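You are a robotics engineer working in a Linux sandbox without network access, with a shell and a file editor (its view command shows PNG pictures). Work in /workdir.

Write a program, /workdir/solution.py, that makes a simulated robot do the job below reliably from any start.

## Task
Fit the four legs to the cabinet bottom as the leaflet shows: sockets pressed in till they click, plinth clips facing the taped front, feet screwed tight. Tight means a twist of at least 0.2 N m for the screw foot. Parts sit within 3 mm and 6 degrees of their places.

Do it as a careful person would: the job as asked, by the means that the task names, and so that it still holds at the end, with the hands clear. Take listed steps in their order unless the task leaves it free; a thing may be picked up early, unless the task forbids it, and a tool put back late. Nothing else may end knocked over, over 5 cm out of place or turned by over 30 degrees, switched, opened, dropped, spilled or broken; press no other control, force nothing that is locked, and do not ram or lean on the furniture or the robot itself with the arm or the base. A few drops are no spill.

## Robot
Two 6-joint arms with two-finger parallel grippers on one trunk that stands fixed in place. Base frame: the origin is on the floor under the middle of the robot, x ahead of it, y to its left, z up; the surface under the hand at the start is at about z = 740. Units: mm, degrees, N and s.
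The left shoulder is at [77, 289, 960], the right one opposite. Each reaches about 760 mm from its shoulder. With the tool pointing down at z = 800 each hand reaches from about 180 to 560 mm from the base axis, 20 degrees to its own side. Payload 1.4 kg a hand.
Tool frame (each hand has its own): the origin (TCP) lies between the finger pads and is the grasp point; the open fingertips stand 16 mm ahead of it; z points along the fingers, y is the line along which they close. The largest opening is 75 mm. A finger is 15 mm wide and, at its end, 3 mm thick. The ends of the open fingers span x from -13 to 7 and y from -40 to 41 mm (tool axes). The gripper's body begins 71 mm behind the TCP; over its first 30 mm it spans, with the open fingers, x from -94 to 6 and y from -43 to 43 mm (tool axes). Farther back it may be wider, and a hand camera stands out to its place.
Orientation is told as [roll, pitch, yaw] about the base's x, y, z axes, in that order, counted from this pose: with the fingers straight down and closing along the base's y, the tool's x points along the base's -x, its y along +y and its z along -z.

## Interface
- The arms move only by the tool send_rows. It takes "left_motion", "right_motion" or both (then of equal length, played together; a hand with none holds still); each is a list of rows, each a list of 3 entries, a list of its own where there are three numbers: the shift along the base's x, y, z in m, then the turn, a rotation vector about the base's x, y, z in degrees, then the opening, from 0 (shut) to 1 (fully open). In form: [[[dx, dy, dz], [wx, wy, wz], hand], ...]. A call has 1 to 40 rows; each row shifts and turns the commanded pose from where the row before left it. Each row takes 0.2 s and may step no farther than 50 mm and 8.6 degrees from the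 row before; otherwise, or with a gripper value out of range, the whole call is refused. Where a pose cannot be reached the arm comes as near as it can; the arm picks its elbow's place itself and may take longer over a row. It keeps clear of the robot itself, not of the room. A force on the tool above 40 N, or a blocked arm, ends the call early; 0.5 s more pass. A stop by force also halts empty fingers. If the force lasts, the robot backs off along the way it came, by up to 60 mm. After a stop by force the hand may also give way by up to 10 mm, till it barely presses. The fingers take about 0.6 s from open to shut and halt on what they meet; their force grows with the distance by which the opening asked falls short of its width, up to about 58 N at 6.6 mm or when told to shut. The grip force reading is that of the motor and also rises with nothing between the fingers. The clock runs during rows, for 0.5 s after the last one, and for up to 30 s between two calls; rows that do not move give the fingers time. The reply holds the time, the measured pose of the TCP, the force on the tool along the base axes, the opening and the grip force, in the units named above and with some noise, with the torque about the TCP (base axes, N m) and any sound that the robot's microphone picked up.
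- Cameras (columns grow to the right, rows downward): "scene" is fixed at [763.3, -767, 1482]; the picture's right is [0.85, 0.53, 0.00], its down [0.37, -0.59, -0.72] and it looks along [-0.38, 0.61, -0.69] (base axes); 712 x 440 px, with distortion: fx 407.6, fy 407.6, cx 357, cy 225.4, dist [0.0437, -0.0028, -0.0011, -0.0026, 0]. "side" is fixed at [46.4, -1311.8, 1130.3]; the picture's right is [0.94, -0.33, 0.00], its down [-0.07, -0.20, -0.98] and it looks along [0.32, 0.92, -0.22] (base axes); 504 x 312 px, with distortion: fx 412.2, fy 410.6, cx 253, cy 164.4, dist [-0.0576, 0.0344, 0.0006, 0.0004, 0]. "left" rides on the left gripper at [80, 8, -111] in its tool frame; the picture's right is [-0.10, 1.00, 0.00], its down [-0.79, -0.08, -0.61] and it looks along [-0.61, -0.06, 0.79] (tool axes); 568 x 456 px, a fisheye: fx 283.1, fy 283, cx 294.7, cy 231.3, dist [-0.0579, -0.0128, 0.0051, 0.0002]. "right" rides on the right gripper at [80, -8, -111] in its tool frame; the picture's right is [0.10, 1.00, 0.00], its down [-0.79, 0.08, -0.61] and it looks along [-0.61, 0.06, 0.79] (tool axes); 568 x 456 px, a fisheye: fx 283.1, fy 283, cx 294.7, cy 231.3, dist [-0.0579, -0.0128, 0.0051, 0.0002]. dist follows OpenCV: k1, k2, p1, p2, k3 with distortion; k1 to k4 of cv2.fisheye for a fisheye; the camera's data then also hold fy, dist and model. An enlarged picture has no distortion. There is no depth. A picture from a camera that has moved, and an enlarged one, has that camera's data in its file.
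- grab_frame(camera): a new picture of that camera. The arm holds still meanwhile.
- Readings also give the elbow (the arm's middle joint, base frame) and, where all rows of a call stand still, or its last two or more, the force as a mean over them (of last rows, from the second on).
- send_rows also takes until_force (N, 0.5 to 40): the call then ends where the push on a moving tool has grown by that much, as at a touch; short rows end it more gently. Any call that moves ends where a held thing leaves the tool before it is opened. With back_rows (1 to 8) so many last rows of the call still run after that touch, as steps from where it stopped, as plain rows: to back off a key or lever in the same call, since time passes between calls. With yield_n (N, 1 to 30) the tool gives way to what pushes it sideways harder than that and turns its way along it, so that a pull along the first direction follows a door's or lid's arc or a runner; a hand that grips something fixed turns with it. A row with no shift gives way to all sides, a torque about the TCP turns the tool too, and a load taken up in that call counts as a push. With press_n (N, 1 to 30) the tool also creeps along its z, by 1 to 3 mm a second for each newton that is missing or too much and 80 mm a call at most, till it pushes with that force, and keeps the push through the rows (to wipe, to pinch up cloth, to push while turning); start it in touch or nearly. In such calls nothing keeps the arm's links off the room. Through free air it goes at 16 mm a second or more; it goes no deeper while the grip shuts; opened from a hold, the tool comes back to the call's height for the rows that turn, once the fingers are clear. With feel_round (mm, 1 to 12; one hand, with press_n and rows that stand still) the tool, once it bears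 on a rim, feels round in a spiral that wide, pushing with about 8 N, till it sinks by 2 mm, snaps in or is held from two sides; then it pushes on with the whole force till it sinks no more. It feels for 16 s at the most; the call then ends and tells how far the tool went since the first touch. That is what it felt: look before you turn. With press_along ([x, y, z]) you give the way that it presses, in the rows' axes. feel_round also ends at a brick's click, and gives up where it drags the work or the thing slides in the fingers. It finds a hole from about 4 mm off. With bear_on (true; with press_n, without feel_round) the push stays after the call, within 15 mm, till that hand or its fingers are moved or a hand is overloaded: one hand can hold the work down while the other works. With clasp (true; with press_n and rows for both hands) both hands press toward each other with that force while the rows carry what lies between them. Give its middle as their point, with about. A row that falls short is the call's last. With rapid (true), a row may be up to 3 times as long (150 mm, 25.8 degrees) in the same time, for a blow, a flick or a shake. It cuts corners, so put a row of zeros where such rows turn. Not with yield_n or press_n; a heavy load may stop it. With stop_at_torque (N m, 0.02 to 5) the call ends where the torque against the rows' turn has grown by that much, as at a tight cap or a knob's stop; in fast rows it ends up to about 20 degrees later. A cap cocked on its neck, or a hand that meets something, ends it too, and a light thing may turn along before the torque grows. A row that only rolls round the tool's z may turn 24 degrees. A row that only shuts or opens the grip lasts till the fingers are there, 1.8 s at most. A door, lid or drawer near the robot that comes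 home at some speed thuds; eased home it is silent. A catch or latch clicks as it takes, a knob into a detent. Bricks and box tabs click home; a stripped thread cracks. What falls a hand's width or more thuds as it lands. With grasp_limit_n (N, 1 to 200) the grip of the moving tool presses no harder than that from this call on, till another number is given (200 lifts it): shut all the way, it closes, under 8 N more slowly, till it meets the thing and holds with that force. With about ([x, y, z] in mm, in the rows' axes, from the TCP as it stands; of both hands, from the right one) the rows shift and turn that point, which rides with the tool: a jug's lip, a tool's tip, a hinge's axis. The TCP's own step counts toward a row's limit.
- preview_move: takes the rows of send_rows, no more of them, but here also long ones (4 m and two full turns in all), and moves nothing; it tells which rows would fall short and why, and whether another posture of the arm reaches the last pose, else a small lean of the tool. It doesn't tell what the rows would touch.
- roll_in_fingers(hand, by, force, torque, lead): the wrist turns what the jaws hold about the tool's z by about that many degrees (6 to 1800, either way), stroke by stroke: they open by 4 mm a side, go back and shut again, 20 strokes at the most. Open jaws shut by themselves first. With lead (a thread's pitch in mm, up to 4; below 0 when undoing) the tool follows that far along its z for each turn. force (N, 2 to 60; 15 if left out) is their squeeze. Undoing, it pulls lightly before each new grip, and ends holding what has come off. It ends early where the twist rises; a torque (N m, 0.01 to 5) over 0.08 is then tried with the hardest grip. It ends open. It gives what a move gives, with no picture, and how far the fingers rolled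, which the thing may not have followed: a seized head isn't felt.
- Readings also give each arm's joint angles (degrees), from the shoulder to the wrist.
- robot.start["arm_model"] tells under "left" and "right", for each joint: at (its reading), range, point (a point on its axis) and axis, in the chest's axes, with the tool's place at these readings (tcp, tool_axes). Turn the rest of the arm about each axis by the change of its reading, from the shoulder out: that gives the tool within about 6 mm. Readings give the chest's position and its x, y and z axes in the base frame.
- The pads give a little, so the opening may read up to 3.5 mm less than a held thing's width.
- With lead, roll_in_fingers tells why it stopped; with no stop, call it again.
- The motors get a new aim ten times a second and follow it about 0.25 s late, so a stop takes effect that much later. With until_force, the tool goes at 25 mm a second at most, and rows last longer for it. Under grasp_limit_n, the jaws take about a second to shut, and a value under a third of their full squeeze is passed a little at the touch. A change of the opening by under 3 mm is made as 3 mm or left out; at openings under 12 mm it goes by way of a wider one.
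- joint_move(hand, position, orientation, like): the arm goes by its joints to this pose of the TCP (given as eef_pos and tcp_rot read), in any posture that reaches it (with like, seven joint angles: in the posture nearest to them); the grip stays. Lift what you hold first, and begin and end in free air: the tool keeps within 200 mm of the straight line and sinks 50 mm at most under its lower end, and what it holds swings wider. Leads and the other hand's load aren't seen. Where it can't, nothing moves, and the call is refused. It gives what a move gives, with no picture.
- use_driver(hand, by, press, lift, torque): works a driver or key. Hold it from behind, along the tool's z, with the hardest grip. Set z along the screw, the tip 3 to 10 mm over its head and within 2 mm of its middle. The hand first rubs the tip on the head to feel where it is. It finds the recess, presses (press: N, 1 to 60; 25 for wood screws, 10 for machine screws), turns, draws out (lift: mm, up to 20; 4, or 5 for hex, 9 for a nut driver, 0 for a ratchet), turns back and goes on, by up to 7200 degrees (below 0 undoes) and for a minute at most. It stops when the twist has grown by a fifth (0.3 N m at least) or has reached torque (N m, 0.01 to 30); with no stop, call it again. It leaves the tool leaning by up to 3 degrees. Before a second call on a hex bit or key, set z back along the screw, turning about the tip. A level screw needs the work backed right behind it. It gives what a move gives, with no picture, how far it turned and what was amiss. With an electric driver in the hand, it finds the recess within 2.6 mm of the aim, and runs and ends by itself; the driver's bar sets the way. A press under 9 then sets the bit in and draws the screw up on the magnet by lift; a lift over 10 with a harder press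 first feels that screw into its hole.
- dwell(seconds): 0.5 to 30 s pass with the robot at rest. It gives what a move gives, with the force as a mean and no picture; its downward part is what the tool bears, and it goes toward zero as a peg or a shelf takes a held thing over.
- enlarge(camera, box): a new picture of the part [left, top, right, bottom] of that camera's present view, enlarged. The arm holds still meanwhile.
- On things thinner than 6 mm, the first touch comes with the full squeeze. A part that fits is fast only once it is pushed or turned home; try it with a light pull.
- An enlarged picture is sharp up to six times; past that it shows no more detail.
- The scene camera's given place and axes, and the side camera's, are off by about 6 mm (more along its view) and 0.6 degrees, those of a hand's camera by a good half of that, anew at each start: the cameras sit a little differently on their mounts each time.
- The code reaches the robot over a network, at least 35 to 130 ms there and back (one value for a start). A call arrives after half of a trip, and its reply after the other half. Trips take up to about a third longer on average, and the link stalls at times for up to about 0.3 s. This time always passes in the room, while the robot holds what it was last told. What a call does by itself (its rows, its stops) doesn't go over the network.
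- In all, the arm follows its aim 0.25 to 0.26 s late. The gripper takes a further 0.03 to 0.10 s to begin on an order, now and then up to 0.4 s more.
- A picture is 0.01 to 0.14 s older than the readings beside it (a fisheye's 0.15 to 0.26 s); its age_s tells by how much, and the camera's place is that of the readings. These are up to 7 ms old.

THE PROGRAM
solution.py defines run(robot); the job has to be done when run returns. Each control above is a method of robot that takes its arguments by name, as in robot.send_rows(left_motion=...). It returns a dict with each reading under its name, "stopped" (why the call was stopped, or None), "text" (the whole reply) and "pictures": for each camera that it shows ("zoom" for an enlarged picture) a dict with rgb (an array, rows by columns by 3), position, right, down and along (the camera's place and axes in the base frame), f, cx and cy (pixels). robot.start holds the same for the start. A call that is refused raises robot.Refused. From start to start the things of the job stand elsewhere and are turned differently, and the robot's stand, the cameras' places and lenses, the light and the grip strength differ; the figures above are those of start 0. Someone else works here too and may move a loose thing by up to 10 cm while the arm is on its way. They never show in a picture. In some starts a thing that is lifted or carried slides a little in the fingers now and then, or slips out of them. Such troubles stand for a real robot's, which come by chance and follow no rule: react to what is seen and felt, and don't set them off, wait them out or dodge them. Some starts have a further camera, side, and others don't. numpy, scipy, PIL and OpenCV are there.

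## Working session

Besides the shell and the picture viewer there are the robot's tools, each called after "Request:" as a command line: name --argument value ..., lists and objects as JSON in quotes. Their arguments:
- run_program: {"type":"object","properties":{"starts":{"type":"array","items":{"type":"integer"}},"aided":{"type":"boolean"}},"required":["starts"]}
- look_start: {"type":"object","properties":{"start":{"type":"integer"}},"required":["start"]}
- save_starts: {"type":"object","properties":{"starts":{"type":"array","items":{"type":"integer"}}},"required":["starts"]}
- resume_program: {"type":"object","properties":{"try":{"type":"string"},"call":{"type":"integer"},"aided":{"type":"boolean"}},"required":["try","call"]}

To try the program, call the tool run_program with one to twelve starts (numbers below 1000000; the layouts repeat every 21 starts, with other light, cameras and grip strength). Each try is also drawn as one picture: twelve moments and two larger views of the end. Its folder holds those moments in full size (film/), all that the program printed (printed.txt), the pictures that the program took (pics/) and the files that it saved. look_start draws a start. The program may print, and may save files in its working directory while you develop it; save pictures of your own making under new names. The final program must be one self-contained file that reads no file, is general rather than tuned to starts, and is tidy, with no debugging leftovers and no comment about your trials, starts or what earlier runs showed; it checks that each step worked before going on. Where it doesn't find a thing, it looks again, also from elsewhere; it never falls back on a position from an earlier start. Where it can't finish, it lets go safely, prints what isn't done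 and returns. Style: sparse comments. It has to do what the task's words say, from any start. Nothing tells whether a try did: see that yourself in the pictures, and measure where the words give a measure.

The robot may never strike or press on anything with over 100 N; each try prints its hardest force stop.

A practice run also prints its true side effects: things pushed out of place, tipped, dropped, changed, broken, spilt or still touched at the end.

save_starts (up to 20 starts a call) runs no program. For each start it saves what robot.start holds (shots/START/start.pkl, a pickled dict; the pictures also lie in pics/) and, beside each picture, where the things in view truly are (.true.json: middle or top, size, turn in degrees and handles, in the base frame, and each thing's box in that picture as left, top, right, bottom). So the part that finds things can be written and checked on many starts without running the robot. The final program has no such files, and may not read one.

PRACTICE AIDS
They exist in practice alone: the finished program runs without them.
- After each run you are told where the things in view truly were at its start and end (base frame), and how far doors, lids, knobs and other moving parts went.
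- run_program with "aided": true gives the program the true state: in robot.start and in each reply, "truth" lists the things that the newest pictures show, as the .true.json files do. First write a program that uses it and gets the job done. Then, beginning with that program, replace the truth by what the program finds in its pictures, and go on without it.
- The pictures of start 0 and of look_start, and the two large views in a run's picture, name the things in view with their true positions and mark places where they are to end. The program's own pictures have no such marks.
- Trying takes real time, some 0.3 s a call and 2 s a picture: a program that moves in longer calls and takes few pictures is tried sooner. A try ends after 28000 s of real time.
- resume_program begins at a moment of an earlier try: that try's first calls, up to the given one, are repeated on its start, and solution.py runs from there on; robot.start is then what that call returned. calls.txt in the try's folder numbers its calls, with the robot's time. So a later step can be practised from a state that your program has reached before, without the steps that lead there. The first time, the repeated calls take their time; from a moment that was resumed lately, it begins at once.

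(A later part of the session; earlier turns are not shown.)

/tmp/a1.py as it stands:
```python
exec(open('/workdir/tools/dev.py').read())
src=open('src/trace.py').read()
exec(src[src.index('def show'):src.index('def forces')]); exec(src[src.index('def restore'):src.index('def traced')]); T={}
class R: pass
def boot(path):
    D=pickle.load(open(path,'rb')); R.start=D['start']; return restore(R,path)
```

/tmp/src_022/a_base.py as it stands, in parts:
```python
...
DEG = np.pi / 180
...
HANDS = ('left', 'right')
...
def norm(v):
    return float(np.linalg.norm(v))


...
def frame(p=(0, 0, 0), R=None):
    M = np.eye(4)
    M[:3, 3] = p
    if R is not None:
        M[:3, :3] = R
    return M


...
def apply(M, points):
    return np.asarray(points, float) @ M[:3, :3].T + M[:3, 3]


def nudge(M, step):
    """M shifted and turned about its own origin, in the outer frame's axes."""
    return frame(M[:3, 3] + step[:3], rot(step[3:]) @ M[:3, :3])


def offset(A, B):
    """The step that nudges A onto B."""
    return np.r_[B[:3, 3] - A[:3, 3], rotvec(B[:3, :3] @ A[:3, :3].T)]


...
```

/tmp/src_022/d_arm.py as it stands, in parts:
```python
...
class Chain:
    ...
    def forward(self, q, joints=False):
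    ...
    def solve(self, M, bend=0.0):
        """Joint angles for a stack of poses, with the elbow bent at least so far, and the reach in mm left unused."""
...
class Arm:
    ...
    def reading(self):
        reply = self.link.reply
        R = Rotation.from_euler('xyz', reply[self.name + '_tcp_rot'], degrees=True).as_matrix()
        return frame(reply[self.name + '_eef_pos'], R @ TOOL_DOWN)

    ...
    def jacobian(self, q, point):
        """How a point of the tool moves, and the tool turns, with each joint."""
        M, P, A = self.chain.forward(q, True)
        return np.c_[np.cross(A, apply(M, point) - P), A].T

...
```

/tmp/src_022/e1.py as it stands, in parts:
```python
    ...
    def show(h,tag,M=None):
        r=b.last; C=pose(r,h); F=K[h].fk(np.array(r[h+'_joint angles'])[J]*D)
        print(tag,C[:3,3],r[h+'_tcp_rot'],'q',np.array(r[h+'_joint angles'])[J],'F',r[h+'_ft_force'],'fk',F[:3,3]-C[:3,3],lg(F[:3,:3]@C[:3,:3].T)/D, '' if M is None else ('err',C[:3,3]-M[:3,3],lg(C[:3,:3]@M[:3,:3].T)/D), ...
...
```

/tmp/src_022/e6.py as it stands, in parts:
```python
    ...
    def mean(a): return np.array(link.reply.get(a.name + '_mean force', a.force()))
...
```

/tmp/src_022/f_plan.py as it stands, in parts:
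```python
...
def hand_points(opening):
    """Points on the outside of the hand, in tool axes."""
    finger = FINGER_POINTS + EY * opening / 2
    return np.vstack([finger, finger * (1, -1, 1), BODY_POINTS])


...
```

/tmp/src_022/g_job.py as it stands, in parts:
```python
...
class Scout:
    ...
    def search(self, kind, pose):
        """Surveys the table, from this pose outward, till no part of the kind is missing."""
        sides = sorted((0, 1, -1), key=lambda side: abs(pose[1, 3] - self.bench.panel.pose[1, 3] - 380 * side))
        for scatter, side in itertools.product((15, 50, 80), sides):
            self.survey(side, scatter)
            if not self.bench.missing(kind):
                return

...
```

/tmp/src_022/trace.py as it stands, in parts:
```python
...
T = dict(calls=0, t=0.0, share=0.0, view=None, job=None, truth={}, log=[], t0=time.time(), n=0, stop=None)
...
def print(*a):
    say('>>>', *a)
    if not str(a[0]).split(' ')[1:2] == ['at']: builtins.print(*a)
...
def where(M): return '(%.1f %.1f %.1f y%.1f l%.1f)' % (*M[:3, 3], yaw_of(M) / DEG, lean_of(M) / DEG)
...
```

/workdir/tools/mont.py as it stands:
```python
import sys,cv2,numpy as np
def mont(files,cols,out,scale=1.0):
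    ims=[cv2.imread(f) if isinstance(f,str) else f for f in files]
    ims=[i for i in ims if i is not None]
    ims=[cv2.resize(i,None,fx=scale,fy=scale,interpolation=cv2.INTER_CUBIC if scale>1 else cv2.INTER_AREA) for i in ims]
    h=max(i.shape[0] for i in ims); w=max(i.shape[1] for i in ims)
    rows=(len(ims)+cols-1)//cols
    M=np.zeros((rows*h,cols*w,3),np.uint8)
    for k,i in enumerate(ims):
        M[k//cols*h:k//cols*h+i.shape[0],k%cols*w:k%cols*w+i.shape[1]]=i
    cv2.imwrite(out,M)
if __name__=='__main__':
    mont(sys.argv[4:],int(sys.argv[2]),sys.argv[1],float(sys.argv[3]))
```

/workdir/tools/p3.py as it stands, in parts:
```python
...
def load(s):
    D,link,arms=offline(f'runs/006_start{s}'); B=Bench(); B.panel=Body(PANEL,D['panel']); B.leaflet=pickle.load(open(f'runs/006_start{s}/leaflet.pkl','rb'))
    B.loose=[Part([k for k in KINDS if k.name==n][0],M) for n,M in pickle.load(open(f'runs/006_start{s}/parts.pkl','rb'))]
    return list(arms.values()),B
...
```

```bash
cd /workdir && cat > /tmp/s1.py <<'EOF'
exec(open('/workdir/tools/dev.py').read())
import re, pickle, collections
D=pickle.load(open('runs/024_start35/scan.pkl','rb'))
print(collections.Counter(tuple(r.keys()) for *_,r in D))
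why=collections.Counter()
S=[]
for name,A,(y,z,h,t),room,r in D:
    m=r.get(name+' hand would fall short')
    if not m: why['none']+=1; S.append((name,A,y,z,h,t,None,None)); continue
    g=re.search(r'\(row (\d+): (.*?); short by ([\d.]+) mm and ([\d.]+) deg',m)
    if not g: print(m); continue
    why[g[2]]+=1
    S.append((name,A,y,z,h,t,int(g[1]),g[2],float(g[3]),float(g[4])))
print(why)
for s in S[:400]:
    if s[7] and 'body' in s[7] and s[6]>5:
        x=380-15*(s[6]-5); M=frame((x-380,0,0))@s[1]
        P=apply(M,hand_points(45)); i=P[:,0].argmin()
        low=P[P[:,2]<880]
        print(s[0][0],'x%.0f y%.0f z%.0f h%.0f t%.0f'%(x,*s[2:6]),'short',s[8:],'minx',P[i].round(), 'low', low[low[:,0].argmin()].round() if len(low) else '')
EOF
python3 /tmp/s1.py | head -150
```

```text
Counter({('stopped', 'left hand would fall short'): 304, ('stopped', 'right hand would fall short'): 304, ('stopped', 'every row is in reach'): 92})
Counter({"the arm would meet the robot's body": 568, 'none': 92, 'the arm would meet the other arm': 23, 'joint 6 at its end (1 is at the shoulder)': 13, 'joint 4 at its end (1 is at the shoulder)': 4})
l x215 y99 z795 h-68 t-6 short (9.0, 0.0) minx [158. 177. 928.] low [170.  84. 855.]
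r x155 y-120 z770 h-17 t-36 short (16.0, 0.0) minx [ 135. -140.  761.] low [ 135. -140.  761.]
l x170 y78 z828 h15 t-21 short (15.0, 0.0) minx [111.  87. 982.] low [153. 100. 817.]
r x185 y-306 z795 h10 t-2 short (16.0, 0.0) minx [  80. -301.  922.] low [ 170. -261.  855.]
l x245 y233 z806 h109 t-30 short (14.0, 0.0) minx [159. 341. 835.] low [159. 341. 835.]
r x215 y-417 z814 h-92 t31 short (11.0, 0.0) minx [ 167. -469.  916.] low [ 168. -400.  875.]
l x200 y-95 z778 h48 t-10 short (8.0, 0.0) minx [ 128. -141.  919.] low [166. -63. 839.]
r x185 y-266 z863 h48 t35 short (11.0, 0.0) minx [  61. -367.  904.] low [ 152. -255.  873.]
l x155 y238 z779 h-4 t-28 short (12.0, 0.0) minx [117. 218. 938.] low [141. 214. 768.]
r x200 y-4 z828 h70 t5 short (17.0, 0.0) minx [ 138. -105.  942.] low [154.   2. 877.]
l x200 y-19 z798 h-43 t3 short (14.0, 0.0) minx [102.  40. 916.] low [159. -46. 857.]
r x185 y-293 z867 h-46 t0 short (12.0, 0.0) minx [  95. -233.  991.] low [ 160. -309.  874.]
l x230 y372 z806 h-76 t32 short (5.0, 0.0) minx [171. 518. 854.] low [171. 518. 854.]
r x215 y-177 z805 h63 t10 short (13.0, 0.0) minx [ 137. -278.  909.] low [ 164. -173.  862.]
l x215 y344 z782 h91 t-15 short (15.0, 0.0) minx [166. 461. 845.] low [166. 461. 845.]
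r x185 y-314 z921 h-121 t-47 short (16.0, 0.0) minx [  74. -441.  991.] low 
l x200 y289 z800 h18 t9 short (8.0, 0.0) minx [ 76. 273. 907.] low [168. 328. 858.]
r x185 y-353 z853 h43 t-24 short (16.0, 0.0) minx [ 135. -369. 1009.] low [ 159. -343.  842.]
l x230 y-88 z792 h-78 t37 short (5.0, 0.0) minx [171. -38. 859.] low [171. -38. 859.]
r x245 y-282 z751 h119 t-31 short (5.0, 0.0) minx [ 140. -191.  777.] low [ 140. -191.  777.]
l x170 y189 z758 h8 t0 short (8.0, 0.0) minx [ 61. 197. 881.] low [ 77. 199. 859.]
r x260 y-102 z767 h-45 t15 short (5.0, 0.0) minx [148. -23. 859.] low [148. -23. 859.]
l x170 y334 z823 h-21 t-4 short (14.0, 0.0) minx [ 71. 347. 954.] low [151. 292. 874.]
r x230 y-124 z778 h69 t37 short (8.0, 0.0) minx [ 151. -264.  812.] low [ 151. -264.  812.]
r x185 y-199 z775 h-34 t-19 short (5.0, 0.0) minx [ 121. -184.  926.] low [ 162. -214.  763.]
l x230 y204 z765 h-102 t-16 short (18.0, 0.0) minx [159.  97. 824.] low [159.  97. 824.]
r x290 y-377 z744 h-30 t24 short (8.0, 0.0) minx [ 151. -323.  814.] low [ 151. -323.  814.]
l x200 y-60 z786 h-39 t6 short (15.0, 0.0) minx [ 94.  -3. 898.] low [108. -14. 878.]
r x245 y-414 z754 h-50 t8 short (4.0, 0.0) minx [ 149. -335.  862.] low [ 149. -335.  862.]
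l x200 y422 z740 h79 t-9 short (16.0, 0.0) minx [154. 431. 801.] low [154. 431. 801.]
r x155 y-253 z953 h-82 t16 short (12.0, 0.0) minx [ 104. -227. 1037.] low 
l x215 y-75 z765 h-68 t6 short (13.0, 0.0) minx [150.  26. 877.] low [150.  26. 877.]
r x200 y17 z819 h22 t32 short (15.0, 0.0) minx [ 47. -21. 869.] low [ 47. -21. 869.]
r x185 y101 z846 h-47 t-16 short (16.0, 0.0) minx [121. 135. 994.] low [160.  91. 834.]
l x200 y31 z788 h35 t2 short (8.0, 0.0) minx [ 96. -14. 908.] low [162.  62. 878.]
r x215 y-345 z824 h63 t26 short (11.0, 0.0) minx [ 127. -467.  890.] low [ 138. -446.  877.]
r x215 y-408 z808 h-72 t17 short (15.0, 0.0) minx [ 150. -285.  896.] low [ 157. -306.  880.]
l x290 y-22 z802 h-154 t-42 short (9.0, 0.0) minx [134. -64. 887.] low [135. -96. 876.]
r x305 y-123 z810 h-24 t41 short (11.0, 0.0) minx [148. -80. 832.] low [148. -80. 832.]
l x260 y314 z772 h-47 t41 short (10.0, 0.0) minx [134. 417. 797.] low [134. 417. 797.]
l x200 y-77 z795 h36 t6 short (10.0, 0.0) minx [  91. -127.  908.] low [160. -48. 854.]
r x305 y-152 z788 h9 t34 short (11.0, 0.0) minx [ 146. -153.  832.] low [ 146. -153.  832.]
l x215 y329 z761 h76 t-29 short (6.0, 0.0) minx [174. 361. 818.] low [174. 361. 818.]
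r x215 y-193 z814 h116 t31 short (5.0, 0.0) minx [ 150. -166.  916.] low [ 168. -184.  871.]
l x200 y262 z876 h16 t13 short (8.0, 0.0) minx [ 67. 248. 972.] low [189. 286. 868.]
r x245 y-48 z806 h55 t49 short (13.0, 0.0) minx [ 132. -168.  806.] low [ 132. -168.  806.]
l x230 y327 z766 h98 t24 short (5.0, 0.0) minx [175. 385. 860.] low [175. 385. 860.]
l x155 y319 z937 h-47 t-19 short (7.0, 0.0) minx [  97.  347. 1089.] low 
r x260 y-2 z778 h133 t-2 short (14.0, 0.0) minx [157.  40. 865.] low [157.  40. 865.]
l x200 y237 z854 h76 t29 short (9.0, 0.0) minx [141.  94. 910.] low [166. 232. 865.]
r x185 y-287 z903 h115 t-30 short (8.0, 0.0) minx [  88. -189.  933.] low 
l x245 y426 z811 h129 t-18 short (4.0, 0.0) minx [133. 491. 867.] low [133. 491. 867.]
r x200 y-453 z811 h-27 t26 short (14.0, 0.0) minx [  57. -406.  877.] low [  57. -406.  877.]
l x185 y458 z762 h-10 t12 short (8.0, 0.0) minx [ 54. 457. 862.] low [ 54. 457. 862.]
r x185 y-40 z786 h-57 t-46 short (16.0, 0.0) minx [156. -41. 780.] low [156. -41. 780.]
l x290 y24 z803 h-165 t-39 short (12.0, 0.0) minx [129. -20. 888.] low [150.  34. 813.]
r x215 y-105 z763 h87 t40 short (15.0, 0.0) minx [ 165. -166.  826.] low [ 165. -166.  826.]
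l x260 y479 z767 h46 t22 short (15.0, 0.0) minx [143. 391. 843.] low [143. 391. 843.]
r x215 y-419 z810 h-102 t-9 short (12.0, 0.0) minx [ 145. -518.  883.] low [ 146. -513.  854.]
l x230 y387 z770 h-63 t33 short (8.0, 0.0) minx [139. 516. 817.] low [139. 516. 817.]
r x185 y12 z870 h34 t11 short (6.0, 0.0) minx [ 67. -41. 972.] low [163.  32. 875.]
l x260 y-62 z797 h-131 t-1 short (12.0, 0.0) minx [ 159. -107.  884.] low [ 160. -107.  854.]
r x200 y-346 z817 h50 t5 short (14.0, 0.0) minx [ 107. -421.  931.] low [ 155. -327.  876.]
l x245 y141 z759 h-51 t30 short (12.0, 0.0) minx [131. 245. 815.] low [131. 245. 815.]
r x200 y-46 z849 h-71 t-16 short (8.0, 0.0) minx [156.  10. 998.] low [170. -55. 867.]
l x170 y173 z894 h97 t-20 short (11.0, 0.0) minx [109. 290. 945.] low [145. 170. 878.]
r x200 y-212 z845 h-47 t37 short (11.0, 0.0) minx [  75. -111.  881.] low [  92. -130.  873.]
l x200 y443 z814 h118 t27 short (16.0, 0.0) minx [130. 474. 912.] low [150. 454. 869.]
r x155 y-327 z906 h-87 t-37 short (4.0, 0.0) minx [ 109. -359.  959.] low 
r x290 y-76 z757 h20 t27 short (12.0, 0.0) minx [ 140. -105.  818.] low [ 140. -105.  818.]
l x200 y236 z827 h-97 t28 short (15.0, 0.0) minx [146. 185. 926.] low [156. 253. 878.]
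r x275 y-448 z761 h-46 t29 short (5.0, 0.0) minx [ 152. -355.  818.] low [ 152. -355.  818.]
l x170 y243 z913 h29 t33 short (17.0, 0.0) minx [ 22. 188. 959.] low 
r x170 y-446 z954 h96 t-25 short (12.0, 0.0) minx [ 110. -324.  993.] low 
l x215 y405 z765 h-71 t-22 short (5.0, 0.0) minx [175. 377. 824.] low [175. 377. 824.]
r x200 y38 z808 h138 t48 short (5.0, 0.0) minx [150.  21. 912.] low [166.  16. 871.]
l x215 y392 z800 h92 t11 short (13.0, 0.0) minx [164. 474. 878.] low [164. 474. 878.]
r x305 y-151 z859 h12 t52 short (16.0, 0.0) minx [ 141. -161.  850.] low [ 141. -161.  850.]
r x200 y-316 z758 h50 t-16 short (6.0, 0.0) minx [ 139. -352.  907.] low [ 169. -328.  879.]
l x170 y402 z823 h-1 t11 short (8.0, 0.0) minx [ 42. 380. 924.] low [154. 357. 871.]
r x290 y-117 z742 h19 t22 short (6.0, 0.0) minx [ 146. -143.  818.] low [ 146. -143.  818.]
l x185 y476 z853 h-70 t-46 short (17.0, 0.0) minx [153. 430. 893.] low [156. 481. 848.]
l x200 y236 z822 h53 t5 short (14.0, 0.0) minx [111. 158. 936.] low [158. 256. 871.]
r x170 y21 z837 h-2 t19 short (9.0, 0.0) minx [ 28.   2. 919.] low [152. -17. 867.]
l x230 y-74 z790 h-99 t-1 short (12.0, 0.0) minx [ 167. -164.  878.] low [ 167. -164.  878.]
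r x215 y-197 z797 h57 t5 short (9.0, 0.0) minx [ 133. -281.  912.] low [ 168. -183.  856.]
l x305 y2 z762 h23 t30 short (4.0, 0.0) minx [154. -36. 816.] low [154. -36. 816.]
r x215 y-303 z831 h86 t38 short (7.0, 0.0) minx [ 164. -362.  897.] low [ 165. -344.  873.]
r x200 y-205 z776 h36 t-3 short (5.0, 0.0) minx [ 105. -245.  905.] low [ 168. -171.  836.]
l x215 y-35 z785 h-106 t50 short (7.0, 0.0) minx [165. -39. 899.] low [169. -32. 874.]
r x305 y-90 z820 h12 t41 short (13.0, 0.0) minx [ 143. -102.  844.] low [ 143. -102.  844.]
l x170 y271 z745 h44 t-35 short (18.0, 0.0) minx [142. 275. 907.] low [143. 279. 737.]
r x230 y-326 z760 h95 t-24 short (6.0, 0.0) minx [ 172. -204.  803.] low [ 172. -204.  803.]
l x275 y-95 z741 h-168 t-17 short (9.0, 0.0) minx [148. -75. 799.] low [148. -75. 799.]
r x260 y-205 z770 h137 t-33 short (16.0, 0.0) minx [ 132. -149.  791.] low [ 132. -149.  791.]
l x185 y445 z776 h-47 t-36 short (10.0, 0.0) minx [157. 437. 768.] low [157. 437. 768.]
r x260 y-205 z962 h25 t45 short (4.0, 0.0) minx [ 102. -252.  974.] low 
l x290 y412 z809 h39 t42 short (9.0, 0.0) minx [149. 329. 830.] low [149. 329. 830.]
r x275 y13 z780 h147 t-18 short (15.0, 0.0) minx [148.  40. 834.] low [148.  40. 834.]
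l x215 y-30 z810 h-65 t15 short (14.0, 0.0) minx [137.  82. 901.] low [162. -28. 866.]
r x230 y-153 z863 h-96 t-48 short (8.0, 0.0) minx [ 170. -280.  849.] low [ 170. -280.  849.]
l x215 y169 z761 h-81 t22 short (17.0, 0.0) minx [162. 203. 841.] low [162. 203. 841.]
r x185 y-16 z796 h-23 t-27 short (5.0, 0.0) minx [142. -22. 955.] low [164. -34. 786.]
l x290 y73 z814 h-149 t-23 short (4.0, 0.0) minx [158.  48. 858.] low [158.  48. 858.]
r x275 y-56 z825 h139 t-17 short (9.0, 0.0) minx [153. -14. 882.] low [160. -20. 854.]
l x200 y283 z905 h48 t48 short (4.0, 0.0) minx [ 73. 178. 910.] low 
r x200 y-311 z835 h-45 t22 short (11.0, 0.0) minx [  82. -224.  909.] low [ 150. -325.  879.]
l x230 y168 z798 h-127 t16 short (10.0, 0.0) minx [146. 134. 884.] low [148. 134. 873.]
l x185 y303 z769 h-25 t-3 short (8.0, 0.0) minx [ 86. 324. 899.] low [ 99. 318. 876.]
r x260 y-333 z772 h-122 t-8 short (10.0, 0.0) minx [ 162. -400.  848.] low [ 162. -400.  848.]
l x305 y53 z769 h-4 t50 short (15.0, 0.0) minx [141.  41. 767.] low [141.  41. 767.]
r x320 y-165 z802 h-2 t53 short (5.0, 0.0) minx [ 156. -181.  791.] low [ 156. -181.  791.]
l x200 y24 z829 h28 t36 short (16.0, 0.0) minx [ 49. -30. 867.] low [ 49. -30. 867.]
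r x215 y-311 z756 h-81 t-25 short (8.0, 0.0) minx [ 171. -336.  814.] low [ 171. -336.  814.]
l x305 y453 z800 h26 t39 short (7.0, 0.0) minx [151. 403. 830.] low [151. 403. 830.]
r x200 y-228 z811 h21 t12 short (16.0, 0.0) minx [  71. -252.  910.] low [ 163. -192.  867.]
l x275 y331 z757 h26 t17 short (17.0, 0.0) minx [142. 291. 846.] low [142. 291. 846.]
l x305 y-104 z824 h22 t52 short (14.0, 0.0) minx [ 145. -144.  816.] low [ 145. -144.  816.]
r x215 y-221 z799 h62 t11 short (14.0, 0.0) minx [ 135. -324.  900.] low [ 164. -217.  856.]
l x200 y435 z790 h-33 t14 short (17.0, 0.0) minx [ 76. 488. 884.] low [ 93. 476. 866.]
r x215 y21 z779 h82 t39 short (18.0, 0.0) minx [160. -35. 844.] low [160. -35. 844.]
l x215 y-36 z807 h-52 t19 short (14.0, 0.0) minx [110.  61. 889.] low [123.  43. 874.]
r x185 y-119 z804 h46 t-17 short (16.0, 0.0) minx [ 124. -149.  954.] low [158. -79. 864.]
l x260 y129 z763 h-135 t4 short (11.0, 0.0) minx [161.  96. 829.] low [161.  96. 829.]
l x200 y125 z773 h-40 t3 short (11.0, 0.0) minx [ 99. 179. 891.] low [112. 168. 870.]
r x200 y-202 z765 h47 t-1 short (15.0, 0.0) minx [ 112. -262.  890.] low [ 122. -250.  868.]
r x245 y-429 z779 h-137 t-44 short (15.0, 0.0) minx [ 107. -518.  859.] low [ 107. -518.  859.]
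l x275 y129 z820 h-132 t-18 short (8.0, 0.0) minx [159.  71. 875.] low [159.  71. 875.]
r x185 y-18 z810 h-44 t-20 short (16.0, 0.0) minx [128.   6. 962.] low [160. -29. 798.]
r x275 y-439 z789 h-45 t41 short (14.0, 0.0) minx [ 145. -341.  814.] low [ 145. -341.  814.]
l x200 y460 z785 h3 t33 short (10.0, 0.0) minx [ 43. 475. 831.] low [ 43. 475. 831.]
r x230 y-424 z755 h-118 t12 short (10.0, 0.0) minx [ 149. -475.  834.] low [ 149. -475.  834.]
l x245 y-25 z782 h-51 t39 short (16.0, 0.0) minx [127.  85. 813.] low [127.  85. 813.]
r x215 y-247 z885 h-118 t-17 short (4.0, 0.0) minx [ 117. -331.  942.] low [ 186. -243.  875.]
l x260 y252 z796 h-114 t-19 short (6.0, 0.0) minx [167. 161. 849.] low [167. 161. 849.]
r x215 y-388 z760 h83 t8 short (15.0, 0.0) minx [ 166. -404.  848.] low [ 166. -404.  848.]
l x275 y-16 z761 h-133 t-21 short (9.0, 0.0) minx [156. -74. 811.] low [156. -74. 811.]
r x185 y-29 z872 h-44 t-36 short (11.0, 0.0) minx [158. -38. 863.] low [158. -38. 863.]
l x170 y302 z760 h-38 t-38 short (14.0, 0.0) minx [144. 290. 752.] low [144. 290. 752.]
r x155 y-319 z747 h18 t-34 short (6.0, 0.0) minx [ 130. -303.  909.] low [ 135. -299.  739.]
l x200 y-88 z803 h43 t3 short (13.0, 0.0) minx [ 103. -148.  921.] low [159. -62. 862.]
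l x275 y-96 z769 h-148 t-7 short (7.0, 0.0) minx [ 158. -114.  846.] low [ 158. -114.  846.]
r x215 y-232 z815 h85 t33 short (14.0, 0.0) minx [ 163. -284.  886.] low [ 165. -268.  861.]
l x245 y38 z742 h-125 t-31 short (18.0, 0.0) minx [132. -42. 768.] low [132. -42. 768.]
l x185 y243 z777 h20 t4 short (9.0, 0.0) minx [ 70. 225. 894.] low [ 87. 231. 873.]
r x200 y-231 z743 h-50 t-20 short (4.0, 0.0) minx [ 145. -202.  895.] low [ 150. -208.  869.]
l x215 y459 z784 h106 t33 short (8.0, 0.0) minx [156. 494. 887.] low [157. 496. 877.]
r x185 y-306 z958 h-117 t-23 short (10.0, 0.0) minx [  86. -396. 1001.] low Traceback (most recent call last):
  File "/tmp/s1.py", line 20, in <module>
    print(s[0][0],'x%.0f y%.0f z%.0f h%.0f t%.0f'%(x,*s[2:6]),'short',s[8:],'minx',P[i].round(), 'low', low[low[:,0].argmin()].round() if len(low) else '')
    ~~~~~^^^^^^^^^^^^^^^^^^^^^^^^^^^^^^^^^^^^^^^^^^^^^^^^^^^^^^^^^^^^^^^^^^^^^^^^^^^^^^^^^^^^^^^^^^^^^^^^^^^^^^^^^^^^^^^^^^^^^^^^^^^^^^^^^^^^^^^^^^^^^^^^^^
BrokenPipeError: [Errno 32] Broken pipe
```

```bash
cd /workdir && cat > /tmp/s2.py <<'EOF'
exec(open('/tmp/s1.py').read().split('for s in S[:400]')[0])
L=[]
for s in S:
    if s[7] and 'body' in s[7] and s[6]>5 and s[9]<0.5:
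        x=380-15*(s[6]-5)+s[8]-2; M=frame((x-380,0,0))@s[1]
        L.append((s,M,apply(M,hand_points(45))))
print(len(L))
def dist(P,X,Z,zc=0):
    dx,dz=P[:,0]-X,P[:,2]-Z
    d=np.where((dx<0)&(dz<0),np.maximum(dx,dz),np.hypot(dx.clip(0),dz.clip(0)))
    return d
def sh(P,r=0): return np.hypot(P[:,0]-60,abs(P[:,1])-300)
far=[l for l in L if sh(l[2]).min()>110]
print(len(far))
best=[]
for X in range(100,180,5):
    for Z in range(820,910,5):
        d=np.array([dist(P,X,Z).min() for s,M,P in far])
        best.append((np.percentile(d,90)-np.percentile(d,10),X,Z,np.percentile(d,[0,10,50,90,97,100]).round()))
for b in sorted(best,key=lambda b:b[0])[:8]: print(b)
_,X,Z,_=min(best,key=lambda b:b[0])
for s,M,P in sorted(L,key=lambda l:-dist(l[2],X,Z).min())[:50]:
    d=dist(P,X,Z); i=d.argmin(); j=sh(P).argmin()
    print(s[0][0],M[:3,3].round(),'h%.0f t%.0f'%s[4:6],'d %.0f'%d.min(),P[i].round(),hand_points(45)[i].round(),'sh %.0f'%sh(P).min(),P[j].round())
print()
for s,M,P in sorted(L,key=lambda l:dist(l[2],X,Z).min())[:15]:
    d=dist(P,X,Z); i=d.argmin(); j=sh(P).argmin()
    print(s[0][0],M[:3,3].round(),'h%.0f t%.0f'%s[4:6],'d %.0f'%d.min(),P[i].round(),hand_points(45)[i].round(),'sh %.0f'%sh(P).min(),P[j].round())
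EOF
python3 /tmp/s2.py
```

```text
Counter({('stopped', 'left hand would fall short'): 304, ('stopped', 'right hand would fall short'): 304, ('stopped', 'every row is in reach'): 92})
Counter({"the arm would meet the robot's body": 568, 'none': 92, 'the arm would meet the other arm': 23, 'joint 6 at its end (1 is at the shoulder)': 13, 'joint 4 at its end (1 is at the shoulder)': 4})
568
419
(np.float64(22.504981002984767), 175, 870, array([-104.,  -20.,   -5.,    2.,    3.,    4.]))
(np.float64(22.594875270748542), 175, 865, array([-104.,  -20.,   -4.,    3.,    4.,    4.]))
(np.float64(22.610545428485885), 170, 865, array([-99., -15.,   0.,   8.,   9.,   9.]))
(np.float64(22.761104154144988), 170, 860, array([-99., -15.,   1.,   8.,   9.,  10.]))
(np.float64(22.79755036657579), 165, 860, array([-94., -10.,   5.,  13.,  14.,  15.]))
(np.float64(22.933191687797905), 175, 860, array([-104.,  -20.,   -3.,    3.,    4.,    6.]))
(np.float64(23.11450079316336), 160, 855, array([-89.,  -5.,  11.,  18.,  19.,  20.]))
(np.float64(23.14206661556875), 170, 855, array([-99., -15.,   2.,   8.,   9.,  11.]))
r [ 262. -205.  962.] h25 t45 d 100 [ 148. -283.  970.] [  90.  -23. -102.] sh 60 [ 114. -273.  974.]
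l [170. 243. 979.] h-44 t44 d 94 [158. 223. 964.] [  6. -22.  15.] sh 20 [  58.  320. 1017.]
l [264. 206. 966.] h-30 t53 d 87 [135. 255. 957.] [  90.  -23. -102.] sh 61 [112. 268. 958.]
l [228. 394. 954.] h43 t34 d 78 [213. 415. 939.] [ 6. 25. 15.] sh 38 [ 98. 303. 998.]
r [ 166. -190.  963.] h-82 t-20 d 77 [ 144. -194.  947.] [ -5. -22.  15.] sh 74 [ 132. -284.  995.]
l [222. 371. 955.] h52 t45 d 77 [206. 391. 941.] [ 6. 25. 15.] sh 61 [107. 260. 992.]
r [ 177. -143.  960.] h71 t54 d 76 [ 145. -304.  946.] [ 106.  -23. -124.] sh 43 [ 102. -289.  946.]
r [ 193. -306.  958.] h-117 t-23 d 72 [ 173. -295.  942.] [ -5. -22.  15.] sh 75 [ 122. -342.  995.]
l [182. 109. 954.] h-61 t49 d 70 [166.  92. 940.] [  6. -22.  15.] sh 63 [ 83. 241. 956.]
r [ 180. -446.  954.] h96 t-25 d 69 [ 158. -450.  939.] [-5. 22. 15.] sh 65 [ 120. -324.  993.]
r [ 165. -253.  953.] h-82 t16 d 68 [ 142. -255.  938.] [  6. -22.  15.] sh 64 [ 122. -286. 1023.]
l [172. 158. 949.] h-71 t48 d 65 [153. 144. 935.] [  6. -22.  15.] sh 38 [ 98. 305. 954.]
l [176. 323. 950.] h-63 t19 d 64 [156. 314. 934.] [  6. -22.  15.] sh 67 [ 121.  327. 1004.]
r [ 159. -356.  948.] h46 t2 d 63 [ 139. -344.  933.] [ 6. 22. 15.] sh 65 [ 116. -332. 1038.]
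r [ 237. -435.  911.] h-41 t36 d 54 [ 219. -454.  902.] [  6. -27.   7.] sh 64 [ 103. -347.  949.]
r [ 187. -256.  937.] h-33 t47 d 53 [ 179. -281.  923.] [  6. -25.  15.] sh 60 [ 101. -257.  992.]
l [178. 316. 938.] h-24 t44 d 53 [174. 293. 923.] [  6. -22.  15.] sh 33 [  75.  329. 1078.]
l [160. 319. 937.] h-47 t-19 d 52 [144. 303. 922.] [ -5. -22.  15.] sh 63 [ 107.  341. 1063.]
l [199. 333. 936.] h54 t55 d 51 [122. 188. 921.] [ 106.  -23. -124.] sh 55 [115. 296. 980.]
r [ 227. -340.  912.] h-17 t14 d 50 [ 217. -363.  897.] [  6. -25.  15.] sh 40 [ 100. -301. 1007.]
l [179. 321. 930.] h-48 t15 d 45 [161. 307. 915.] [  6. -22.  15.] sh 64 [ 123.  313. 1015.]
l [192. 350. 929.] h-96 t-35 d 44 [170. 357. 914.] [ -5. -22.  15.] sh 80 [138. 284. 952.]
l [171. 241. 922.] h74 t1 d 38 [148. 241. 908.] [ 6. 22. 15.] sh 77 [130. 270. 983.]
l [173. 313. 917.] h-13 t-1 d 32 [173. 290. 902.] [ -5. -22.  15.] sh 16 [  66.  314. 1042.]
r [ 189. -320.  914.] h-90 t13 d 29 [ 167. -317.  899.] [  6. -22.  15.] sh 82 [ 142. -298.  971.]
l [185. 243. 913.] h29 t33 d 27 [175. 267. 897.] [ 6. 25. 15.] sh 68 [113. 257. 983.]
l [202. 283. 905.] h48 t48 d 25 [188. 305. 891.] [ 6. 25. 15.] sh 70 [118. 261. 959.]
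r [ 204. -303.  899.] h-7 t-1 d 24 [ 195. -327.  884.] [  6. -25.  15.] sh 41 [  99. -314. 1025.]
l [225. 370. 828.] h17 t12 d 22 [191. 409. 885.] [  9.  47. -60.] sh 48 [107. 311. 926.]
r [ 203. -302.  900.] h-28 t11 d 20 [ 189. -323.  885.] [  6. -25.  15.] sh 42 [  79. -263. 1001.]
l [206. 262. 876.] h16 t13 d 19 [191. 287. 881.] [ 6. 29. -6.] sh 54 [ 73. 248. 972.]
r [ 157. -327.  906.] h-87 t-37 d 19 [ 136. -434.  889.] [-94. -27. -50.] sh 73 [ 130. -320.  905.]
r [ 191. -287.  903.] h115 t-30 d 18 [ 172. -299.  888.] [-5. 22. 15.] sh 77 [ 129. -266.  946.]
r [ 234. -259.  821.] h1 t19 d 17 [ 116. -284.  887.] [  90.  -23. -102.] sh 37 [  94. -285.  903.]
r [ 199. -238.  901.] h-97 t-7 d 16 [ 173. -238.  886.] [ -5. -25.  15.] sh 83 [ 142. -309.  952.]
r [ 199. -314.  921.] h-121 t-47 d 16 [ 170. -414.  886.] [-94.  27. -50.] sh 79 [ 128. -341.  988.]
l [185. 373. 900.] h-85 t2 d 15 [162. 377. 885.] [  6. -22.  15.] sh 84 [144. 300. 962.]
l [178. 297. 899.] h54 t6 d 14 [157. 306. 884.] [ 6. 22. 15.] sh 70 [130. 310. 988.]
r [ 217. -247.  885.] h-118 t-17 d 14 [ 188. -243.  875.] [-13. -27.   7.] sh 67 [ 119. -331.  942.]
l [248. 328. 843.] h22 t31 d 14 [136. 259. 884.] [  90.  -23. -102.] sh 36 [ 96. 292. 894.]
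r [ 199. -306.  795.] h10 t-2 d 9 [ 184. -261.  855.] [  9.  47. -60.] sh 34 [  94. -301.  922.]
l [179. 173. 894.] h97 t-20 d 8 [157. 171. 878.] [-5. 22. 15.] sh 59 [118. 290. 945.]
l [180. 368. 893.] h82 t36 d 8 [158. 374. 878.] [ 6. 22. 15.] sh 67 [125. 315. 961.]
r [ 193. -302.  821.] h6 t-14 d 6 [ 181. -278.  808.] [ 6. 25. 15.] sh 58 [ 117. -288.  966.]
l [164. 119. 890.] h-70 t44 d 6 [145. 106. 876.] [  6. -22.  15.] sh 45 [ 86. 264. 905.]
l [226. 230. 787.] h-87 t-13 d 4 [179. 223. 848.] [  9. -47. -60.] sh 139 [199. 305. 931.]
r [ 226. -310.  784.] h-87 t-9 d 4 [ 179. -314.  845.] [  9. -47. -60.] sh 120 [ 179. -314.  845.]
l [225. 274. 788.] h-83 t-15 d 4 [179. 262. 848.] [  9. -47. -60.] sh 125 [179. 262. 848.]
l [226. 314. 753.] h90 t-36 d 4 [179. 342. 806.] [  9.  47. -60.] sh 126 [179. 342. 806.]
r [ 226. -337.  776.] h85 t-6 d 4 [ 179. -336.  837.] [  9.  47. -60.] sh 122 [ 181. -309.  834.]

l [235. 445. 744.] h-12 t49 d -104 [ 71. 458. 745.] [ 106.  -23. -124.] sh 148 [153. 415. 796.]
l [233. 413. 742.] h-35 t45 d -89 [ 86. 486. 755.] [ 106.  -23. -124.] sh 145 [149. 414. 800.]
l [248. 398. 756.] h131 t-49 d -49 [126. 467. 741.] [-98.  47. -90.] sh 160 [175. 410. 782.]
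l [208. 460. 785.] h3 t33 d -49 [ 78. 430. 821.] [  90.  -23. -102.] sh 129 [ 53. 429. 831.]
r [ 258. -429.  779.] h-137 t-44 d -46 [ 129. -486.  775.] [-98. -47. -90.] sh 183 [ 185. -433.  850.]
l [160. 435. 797.] h50 t8 d -44 [131. 449. 813.] [  6.  31. -16.] sh 46 [ 82. 341. 905.]
r [ 203. -478.  802.] h-141 t-13 d -43 [ 132. -486.  822.] [-54. -39. -34.] sh 181 [ 170. -445.  862.]
r [ 213. -476.  793.] h31 t33 d -39 [ 113. -563.  831.] [  90.  -23. -102.] sh 183 [ 155. -457.  839.]
l [225. 436. 817.] h117 t-23 d -39 [136. 510. 828.] [-94.  46. -50.] sh 173 [176. 428. 876.]
r [ 159. -319.  747.] h18 t-34 d -36 [ 139. -299.  739.] [ 6. 25. 15.] sh 74 [ 134. -303.  909.]
r [ 238. -342.  808.] h52 t37 d -36 [ 138. -433.  834.] [  90.   23. -102.] sh 120 [ 163. -362.  874.]
r [ 159. -238.  760.] h-14 t-37 d -35 [ 140. -259.  752.] [  6. -25.  15.] sh 90 [ 140. -259.  752.]
l [253. 278. 780.] h-53 t35 d -35 [140. 391. 820.] [ 106.  -23. -124.] sh 118 [155. 370. 812.]
l [233. 365. 741.] h-45 t12 d -35 [140. 427. 822.] [  90.  -23. -102.] sh 131 [180. 352. 827.]
r [ 263. -413.  805.] h-131 t-36 d -35 [ 140. -481.  821.] [-98. -47. -90.] sh 180 [ 195. -419.  843.]
```

```bash
cd /workdir && cat > /tmp/s3.py <<'EOF'
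import pickle,glob,numpy as np
for f in sorted(glob.glob('runs/0[12]*_start*/log.pkl')):
    try: log=pickle.load(open(f,'rb'))
    except Exception as e: continue
    prev=None
    for c,nm,k,r in log:
        for key in r:
            if 'reach' in key:
                h=key.split()[0]; rows=k[h+'_motion']
                print(f[5:16],c,len(rows),'dt %.2f'%(r['t']-prev),r[key],r['stopped'],r[h+'_ft_force'])
        prev=r.get('t',prev)
EOF
python3 /tmp/s3.py | cut -c1-260 | head -60
```

```text
Traceback (most recent call last):
  File "/tmp/s3.py", line 6, in <module>
    for c,nm,k,r in log:
        ^^^^^^^^
ValueError: not enough values to unpack (expected 4, got 3)
```

```bash
cd /workdir && sed -i 's/    for c,nm,k,r in log:/    for c,nm,k,r in [l for l in log if len(l)==4]:/' /tmp/s3.py && python3 /tmp/s3.py | cut -c1-260 | head -60
```

```text
Traceback (most recent call last):
  File "/tmp/s3.py", line 11, in <module>
    prev=r.get('t',prev)
         ^^^^^
AttributeError: 'str' object has no attribute 'get'
```

```bash
cd /workdir && sed -i 's/if len(l)==4\]/if len(l)==4 and isinstance(l[3],dict)]/' /tmp/s3.py && python3 /tmp/s3.py | cut -c1-260 | head -60
```

```text
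018_start21 464 30 dt 2.40 row 7 (row 7: joint 4 at its end (1 is at the shoulder); short by 3.0 mm and 4.0 degrees) None [-0.9, 1.3, 0.4]
022_start31 512 30 dt 5.90 row 26 (row 26: the arm would meet the robot's body; short by 32.0 mm and 0.0 degrees) None [-0.3, -0.8, 1.2]
022_start35 134 12 dt 1.00 row 2 (row 2: the arm would meet the robot's body; short by 8.0 mm and 1.0 degrees) None [-1.2, -0.7, 12.9]
022_start35 135 12 dt 0.80 row 1 (row 1: the arm would meet the robot's body; short by 22.0 mm and 3.0 degrees) None [0.3, -0.4, 11.3]
022_start35 136 12 dt 0.70 row 1 (row 1: the arm would meet the robot's body; short by 25.0 mm and 4.0 degrees) None [0.9, 0.4, 11.6]
022_start35 167 12 dt 1.40 row 4 (row 4: the arm would meet the robot's body; short by 9.0 mm and 2.0 degrees) None [2.5, -1.6, 22.9]
022_start35 371 7 dt 1.40 row 4 (row 4: the arm would meet the robot's body; short by 8.0 mm and 0.0 degrees) None [-0.6, -0.7, 0.4]
```

```bash
cd /workdir && cat > /tmp/s4.py <<'EOF'
import sys
exec(open('/tmp/a1.py').read())
run=sys.argv[1]; import glob
job=boot(sorted(glob.glob(f'runs/{run}/state*.pkl'))[0])
log=pickle.load(open(f'runs/{run}/log.pkl','rb'))
a,b=int(sys.argv[2]),int(sys.argv[3])
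prev={}; errs=[]
for c,nm,k,r in log:
    if nm!='send_rows': continue
    arm=job.arms[0 if 'left_motion' in k else 1]; h=arm.name
    job.link.reply=r
    q=arm.chain.solve(arm.reading())[0]
    J=arm.jacobian(q,(0,0,0)); W=np.r_[np.array(r[h+'_ft_force'])/1000,r[h+'_ft_torque']]
    est=arm.chain.forward(q-J.T@W/arm.STIFFNESS)
    if h in prev:
        M=prev[h]
        for p,w,_ in k[h+'_motion']: M=nudge(M,np.r_[np.array(p)*1000,np.array(w)*DEG])
        d=show(offset(M,est))
        flag=r['stopped'] or any('reach' in x for x in r)
        if not flag: errs.append(np.r_[d,norm(W[:3])*1000])
        if a<=c<=b: print(c,h[0],len(k[h+'_motion']),'F',r[h+'_ft_force'],'lead',show(offset(arm.reading(),est)),'err',d,'!' if flag else '')
    prev[h]=est
E=np.array(errs); print('rms',np.sqrt((E**2).mean(0)),'median',np.median(abs(E),0),'90%',np.percentile(abs(E),90,axis=0))
EOF
python3 /tmp/s4.py 022_start35 126 172
```

```text
126 l 7 F [0.2, 0.5, 0.6] lead [-2.9 -3.4 -2.4 -0.7  0.7 -0.2] err [ 2.9 -9.9  4.6 -1.6 -0.6 -0.4] 
127 l 2 F [-0.5, 0.0, 0.6] lead [ 1.8 -1.2 -1.3 -0.3 -0.4 -0.2] err [ 4.4  2.3 -0.2  0.5 -1.2  0. ] 
128 l 4 F [-2.7, -0.3, -1.7] lead [22.2  4.1 10.2  1.1 -5.2 -0.1] err [17.3  3.7  4.9  1.3 -4.1 -0.1] 
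129 l 20 F [-0.5, -0.3, 0.2] lead [ 3.4  2.2 -1.   0.5 -0.8  0.2] err [-16.1  -1.3  -5.3  -0.8   4.2   0.2] 
131 l 4 F [0.9, -0.5, 0.5] lead [-6.4  5.8 -2.8  1.4  1.2 -0.6] err [-9.3  4.  -0.7  0.9  1.9 -0.7] 
132 l 6 F [1.1, 0.0, 3.6] lead [ -8.7   8.7 -10.2   2.2   1.6  -0.6] err [-1.7  3.2 -2.2  1.  -0.5  0.2] 
133 l 4 F [0.8, -1.1, 7.4] lead [-10.8  20.8 -20.4   4.9   2.1  -0.5] err [ 5.7 -5.9  3.5 -1.5 -0.5  0.3] 
134 l 12 F [-1.2, -0.7, 12.9] lead [ -2.3  25.  -32.2   5.9   0.1  -0.5] err [  4.9  17.5 -24.9   3.9  -1.1   0. ] !
135 l 12 F [0.3, -0.4, 11.3] lead [-10.4  24.4 -29.1   5.8   1.8  -0.6] err [-10.4  -2.8   5.3  -0.2   1.8  -0.4] !
136 l 12 F [0.9, 0.4, 11.6] lead [-12.   19.1 -28.9   4.7   2.   -0.8] err [-0.4 -4.3 -0.  -1.1  0.2  0.1] !
137 l 11 F [0.2, 0.3, -1.0] lead [-1.2 -0.4  2.1 -0.1  0.1 -0.2] err [-4.7  4.8 -4.1  1.   1.2  0.3] 
139 l 19 F [0.1, 0.7, 1.1] lead [-0.8 -3.3 -1.2 -0.6  0.1 -0.5] err [ 3.7 -0.1  1.9 -1.3 -1.  -0.3] 
141 l 2 F [-0.1, 1.9, 0.1] lead [  1.4 -11.9   4.   -2.7  -0.4  -0.5] err [ 2.9 -7.3  3.4 -2.  -0.8 -0. ] 
142 l 7 F [1.1, 0.4, 0.3] lead [-6.3 -0.6 -1.1 -0.1  1.3 -0.2] err [-8.7  9.4 -1.9  2.5  2.1  0.1] 
143 l 2 F [-0.9, 1.2, 1.9] lead [ 4.8 -5.6 -0.9 -1.2 -1.   0.1] err [11.7 -4.6 -0.6 -0.9 -2.6  0.3] 
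144 l 4 F [-0.4, 0.1, -0.2] lead [ 2.  -0.8  0.8 -0.2 -0.4 -0. ] err [-6.5  6.7 -4.9  1.4  1.2 -0. ] 
145 l 7 F [0.4, -0.4, 0.3] lead [-2.8  3.9 -1.7  0.9  0.6  0.1] err [-2.3  2.2  6.3 -0.   0.9 -0.1] 
147 l 4 F [0.2, -0.5, -0.3] lead [-1.1  2.6  0.   0.6  0.2 -0.2] err [ 2.3 -1.3  0.4  0.2 -0.7  0.1] 
148 l 5 F [1.0, -1.2, 3.3] lead [ -9.5  12.1 -10.    2.8   2.1  -0.4] err [-9.7  7.1 -5.9  2.2  1.9 -0.6] 
149 l 4 F [2.7, -4.0, 6.4] lead [-24.9  38.  -19.4   8.6   5.6  -0.1] err [-8.5 12.   5.4  2.3  2.1  0.5] 
150 l 12 F [-1.9, 1.8, 1.4] lead [ 9.5 -9.3 -0.3 -2.1 -1.9  0.1] err [ 29.2 -37.5   3.1  -8.5  -6.8   0.2] 
151 l 11 F [-0.6, -0.4, -1.1] lead [ 3.9  1.4  2.6  0.2 -0.9  0.2] err [-8.8 17.3 -6.6  4.   2.6  0.1] 
153 l 31 F [-0.8, -0.9, 0.3] lead [ 6.8  6.   0.9  1.3 -1.5  0.3] err [ 5.3  4.5  3.   1.8 -2.2  0.1] 
155 l 3 F [0.8, -0.1, 0.1] lead [-6.1 -0.7 -1.7 -0.2  1.4  0.1] err [-13.9  -7.5  -7.9  -1.9   3.6  -0. ] 
156 l 3 F [-1.4, -1.0, 0.2] lead [10.6  6.7  2.2  1.4 -2.4  0.4] err [17.5  9.4  8.5  2.1 -4.7  0.4] 
157 l 7 F [-0.6, -0.1, -0.1] lead [ 4.9  1.3  1.4  0.3 -1.1 -0. ] err [-5.  -5.   0.5 -1.4  1.3 -0.2] 
158 l 2 F [0.0, 0.9, -0.6] lead [ 0.6 -3.7  1.3 -0.8 -0.2 -0.3] err [-4.8 -4.9 -1.1 -1.2  1.2 -0.4] 
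159 l 5 F [-0.1, -1.5, -1.9] lead [ 4.7  7.4  3.9  1.4 -1.1  0.6] err [ 2.7  8.7 -2.1  2.2 -0.1  0.9] 
160 l 18 F [-0.5, -0.2, 0.9] lead [ 2.6  1.2 -1.2  0.4 -0.6  0.1] err [-0.2 -4.4  0.6  0.9  0.5 -0.4] 
162 l 4 F [-1.5, 0.7, 1.0] lead [13.  -5.9  0.5 -1.1 -2.8  0.5] err [ 9.3 -7.3  0.7 -1.8 -1.9  0.1] 
163 l 3 F [1.4, -0.2, -0.7] lead [-9.6  3.5  0.   0.7  2.1 -0.2] err [-24.    9.7  -3.9   2.3   5.3  -0.6] 
164 l 5 F [-1.4, -0.6, 2.7] lead [ 8.7  1.3 -2.7  0.5 -2.1  0.1] err [20.4 -3.3  4.  -0.4 -5.2  0.5] 
165 l 12 F [1.0, -0.9, -1.6] lead [-6.6  4.7  0.7  1.   1.4 -0.3] err [-13.7   1.4  -0.5  -0.3   3.4  -0.4] 
166 l 12 F [-1.4, -0.1, -0.1] lead [ 5.5 -0.5  0.4 -0.  -1.1  0.3] err [11.9 -6.6  0.  -0.8 -2.6  0.5] 
167 l 12 F [2.5, -1.6, 22.9] lead [-22.8  26.5 -25.3   6.2   3.4  -0.5] err [-29.6  28.6 -25.8   6.7   4.6  -0.7] !
168 l 11 F [-0.3, -2.1, -1.7] lead [-5.1 10.2  0.7  2.4  1.1 -0.3] err [ 3.5  2.  -2.9  0.1 -0.7 -0. ] 
170 l 17 F [0.7, -0.8, -0.9] lead [-3.6  2.8  1.5  0.8  0.8  0.1] err [-4.4  6.4  4.   1.6  1.7  0.2] 
171 r 25 F [-0.5, -0.3, 1.2] lead [ 1.2 -1.6 -2.9 -0.4 -0.1 -0.2] err [ 30.3 -12.8   3.3   7.   -2.4   0.6] 
rms [16.92 12.11  8.72  2.87  4.07  0.73  3.04] median [9.6  5.9  3.8  1.6  2.2  0.3  1.94] 90% [26.61 19.44 13.9   4.64  6.27  1.1   4.37]
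```

```bash
cd /workdir && cat > /tmp/s5.py <<'EOF'
import sys,glob
exec(open('/tmp/a1.py').read())
run='018_start21'
D=pickle.load(open(sorted(glob.glob(f'runs/{run}/state*.pkl'))[0],'rb'))
print(D['start']['arm_model']['left']['range'])
log=pickle.load(open(f'runs/{run}/log.pkl','rb'))
for c,nm,k,r in log:
    if 460<=c<=467 and nm=='send_rows':
        h='left' if 'left_motion' in k else 'right'
        print(c,h,len(k[h+'_motion']),r[h+'_eef_pos'],r[h+'_tcp_rot'],r[h+'_joint angles'])
        if c==464:
            for row in k[h+'_motion'][:12]: print('   ',np.round(np.array(row[0])*1000,1),np.round(row[1],1))
# extremes of all joints over run 022
lo=np.full(7,1e9); hi=-lo
for f in glob.glob('runs/022*/log.pkl'):
    for c,nm,k,r in pickle.load(open(f,'rb')):
        for h in HANDS:
            if h+'_joint angles' in r: a=np.array(r[h+'_joint angles']); lo=np.minimum(lo,a); hi=np.maximum(hi,a)
print(lo,hi)
EOF
python3 /tmp/s5.py
```

```text
[[-148.0, 173.0], [-88.0, 118.0], [0.0, 0.0], [2.0, 175.0], [-88.0, 88.0], [2.0, 178.0], [-118.0, 118.0]]
460 left 17 [556.7, 97.9, 881.7] [0.1, -42.3, -81.1] [14.3, 50.5, 0.0, 58.7, 51.0, 51.9, -59.8]
461 left 22 [551.0, 96.5, 886.1] [5.0, -45.1, 35.1] [31.7, 53.4, 0.0, 53.1, 57.8, 133.0, 62.6]
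462 left 17 [557.8, 97.7, 879.0] [0.3, -42.1, -81.3] [14.4, 50.8, 0.0, 58.8, 50.6, 52.1, -59.9]
463 left 22 [551.6, 95.6, 886.5] [4.8, -45.2, 35.1] [31.8, 53.4, 0.0, 52.9, 57.7, 133.1, 62.5]
464 left 30 [552.5, 95.3, 900.5] [3.5, -46.9, 46.9] [32.4, 70.0, 0.0, 17.7, 86.0, 136.7, 78.2]
    [ 7.6 -5.7 18.8] [-1.7 -2.9 -0.3]
    [0. 0. 0.] [0. 0. 0.]
    [0. 0. 0.] [0. 0. 0.]
    [0. 0. 0.] [0. 0. 0.]
    [ 0.2 -0.6  5.6] [ 0.1 -0.6  5.1]
    [-0.2  0.   2.4] [ 0.  -0.2  5. ]
    [-0.2  0.   2.4] [ 0.  -0.2  5. ]
    [-0.2  0.   2.4] [ 0.  -0.2  5. ]
    [-0.2  0.   2.4] [ 0.  -0.2  5. ]
    [-0.2  0.   2.4] [ 0.  -0.2  5. ]
    [-0.2  0.   2.4] [ 0.  -0.2  5. ]
    [-0.2  0.   2.4] [ 0.  -0.2  5. ]
465 left 18 [257.6, 430.5, 994.3] [0.3, -3.8, 38.2] [-33.8, -1.5, 0.0, 102.3, 75.5, 90.6, 4.3]
[ -49.2  -42.1    0.    33.6  -35.4   34.3 -112.4] [ 72.8  73.6   0.  162.1  87.4 147.8 110.3]
```

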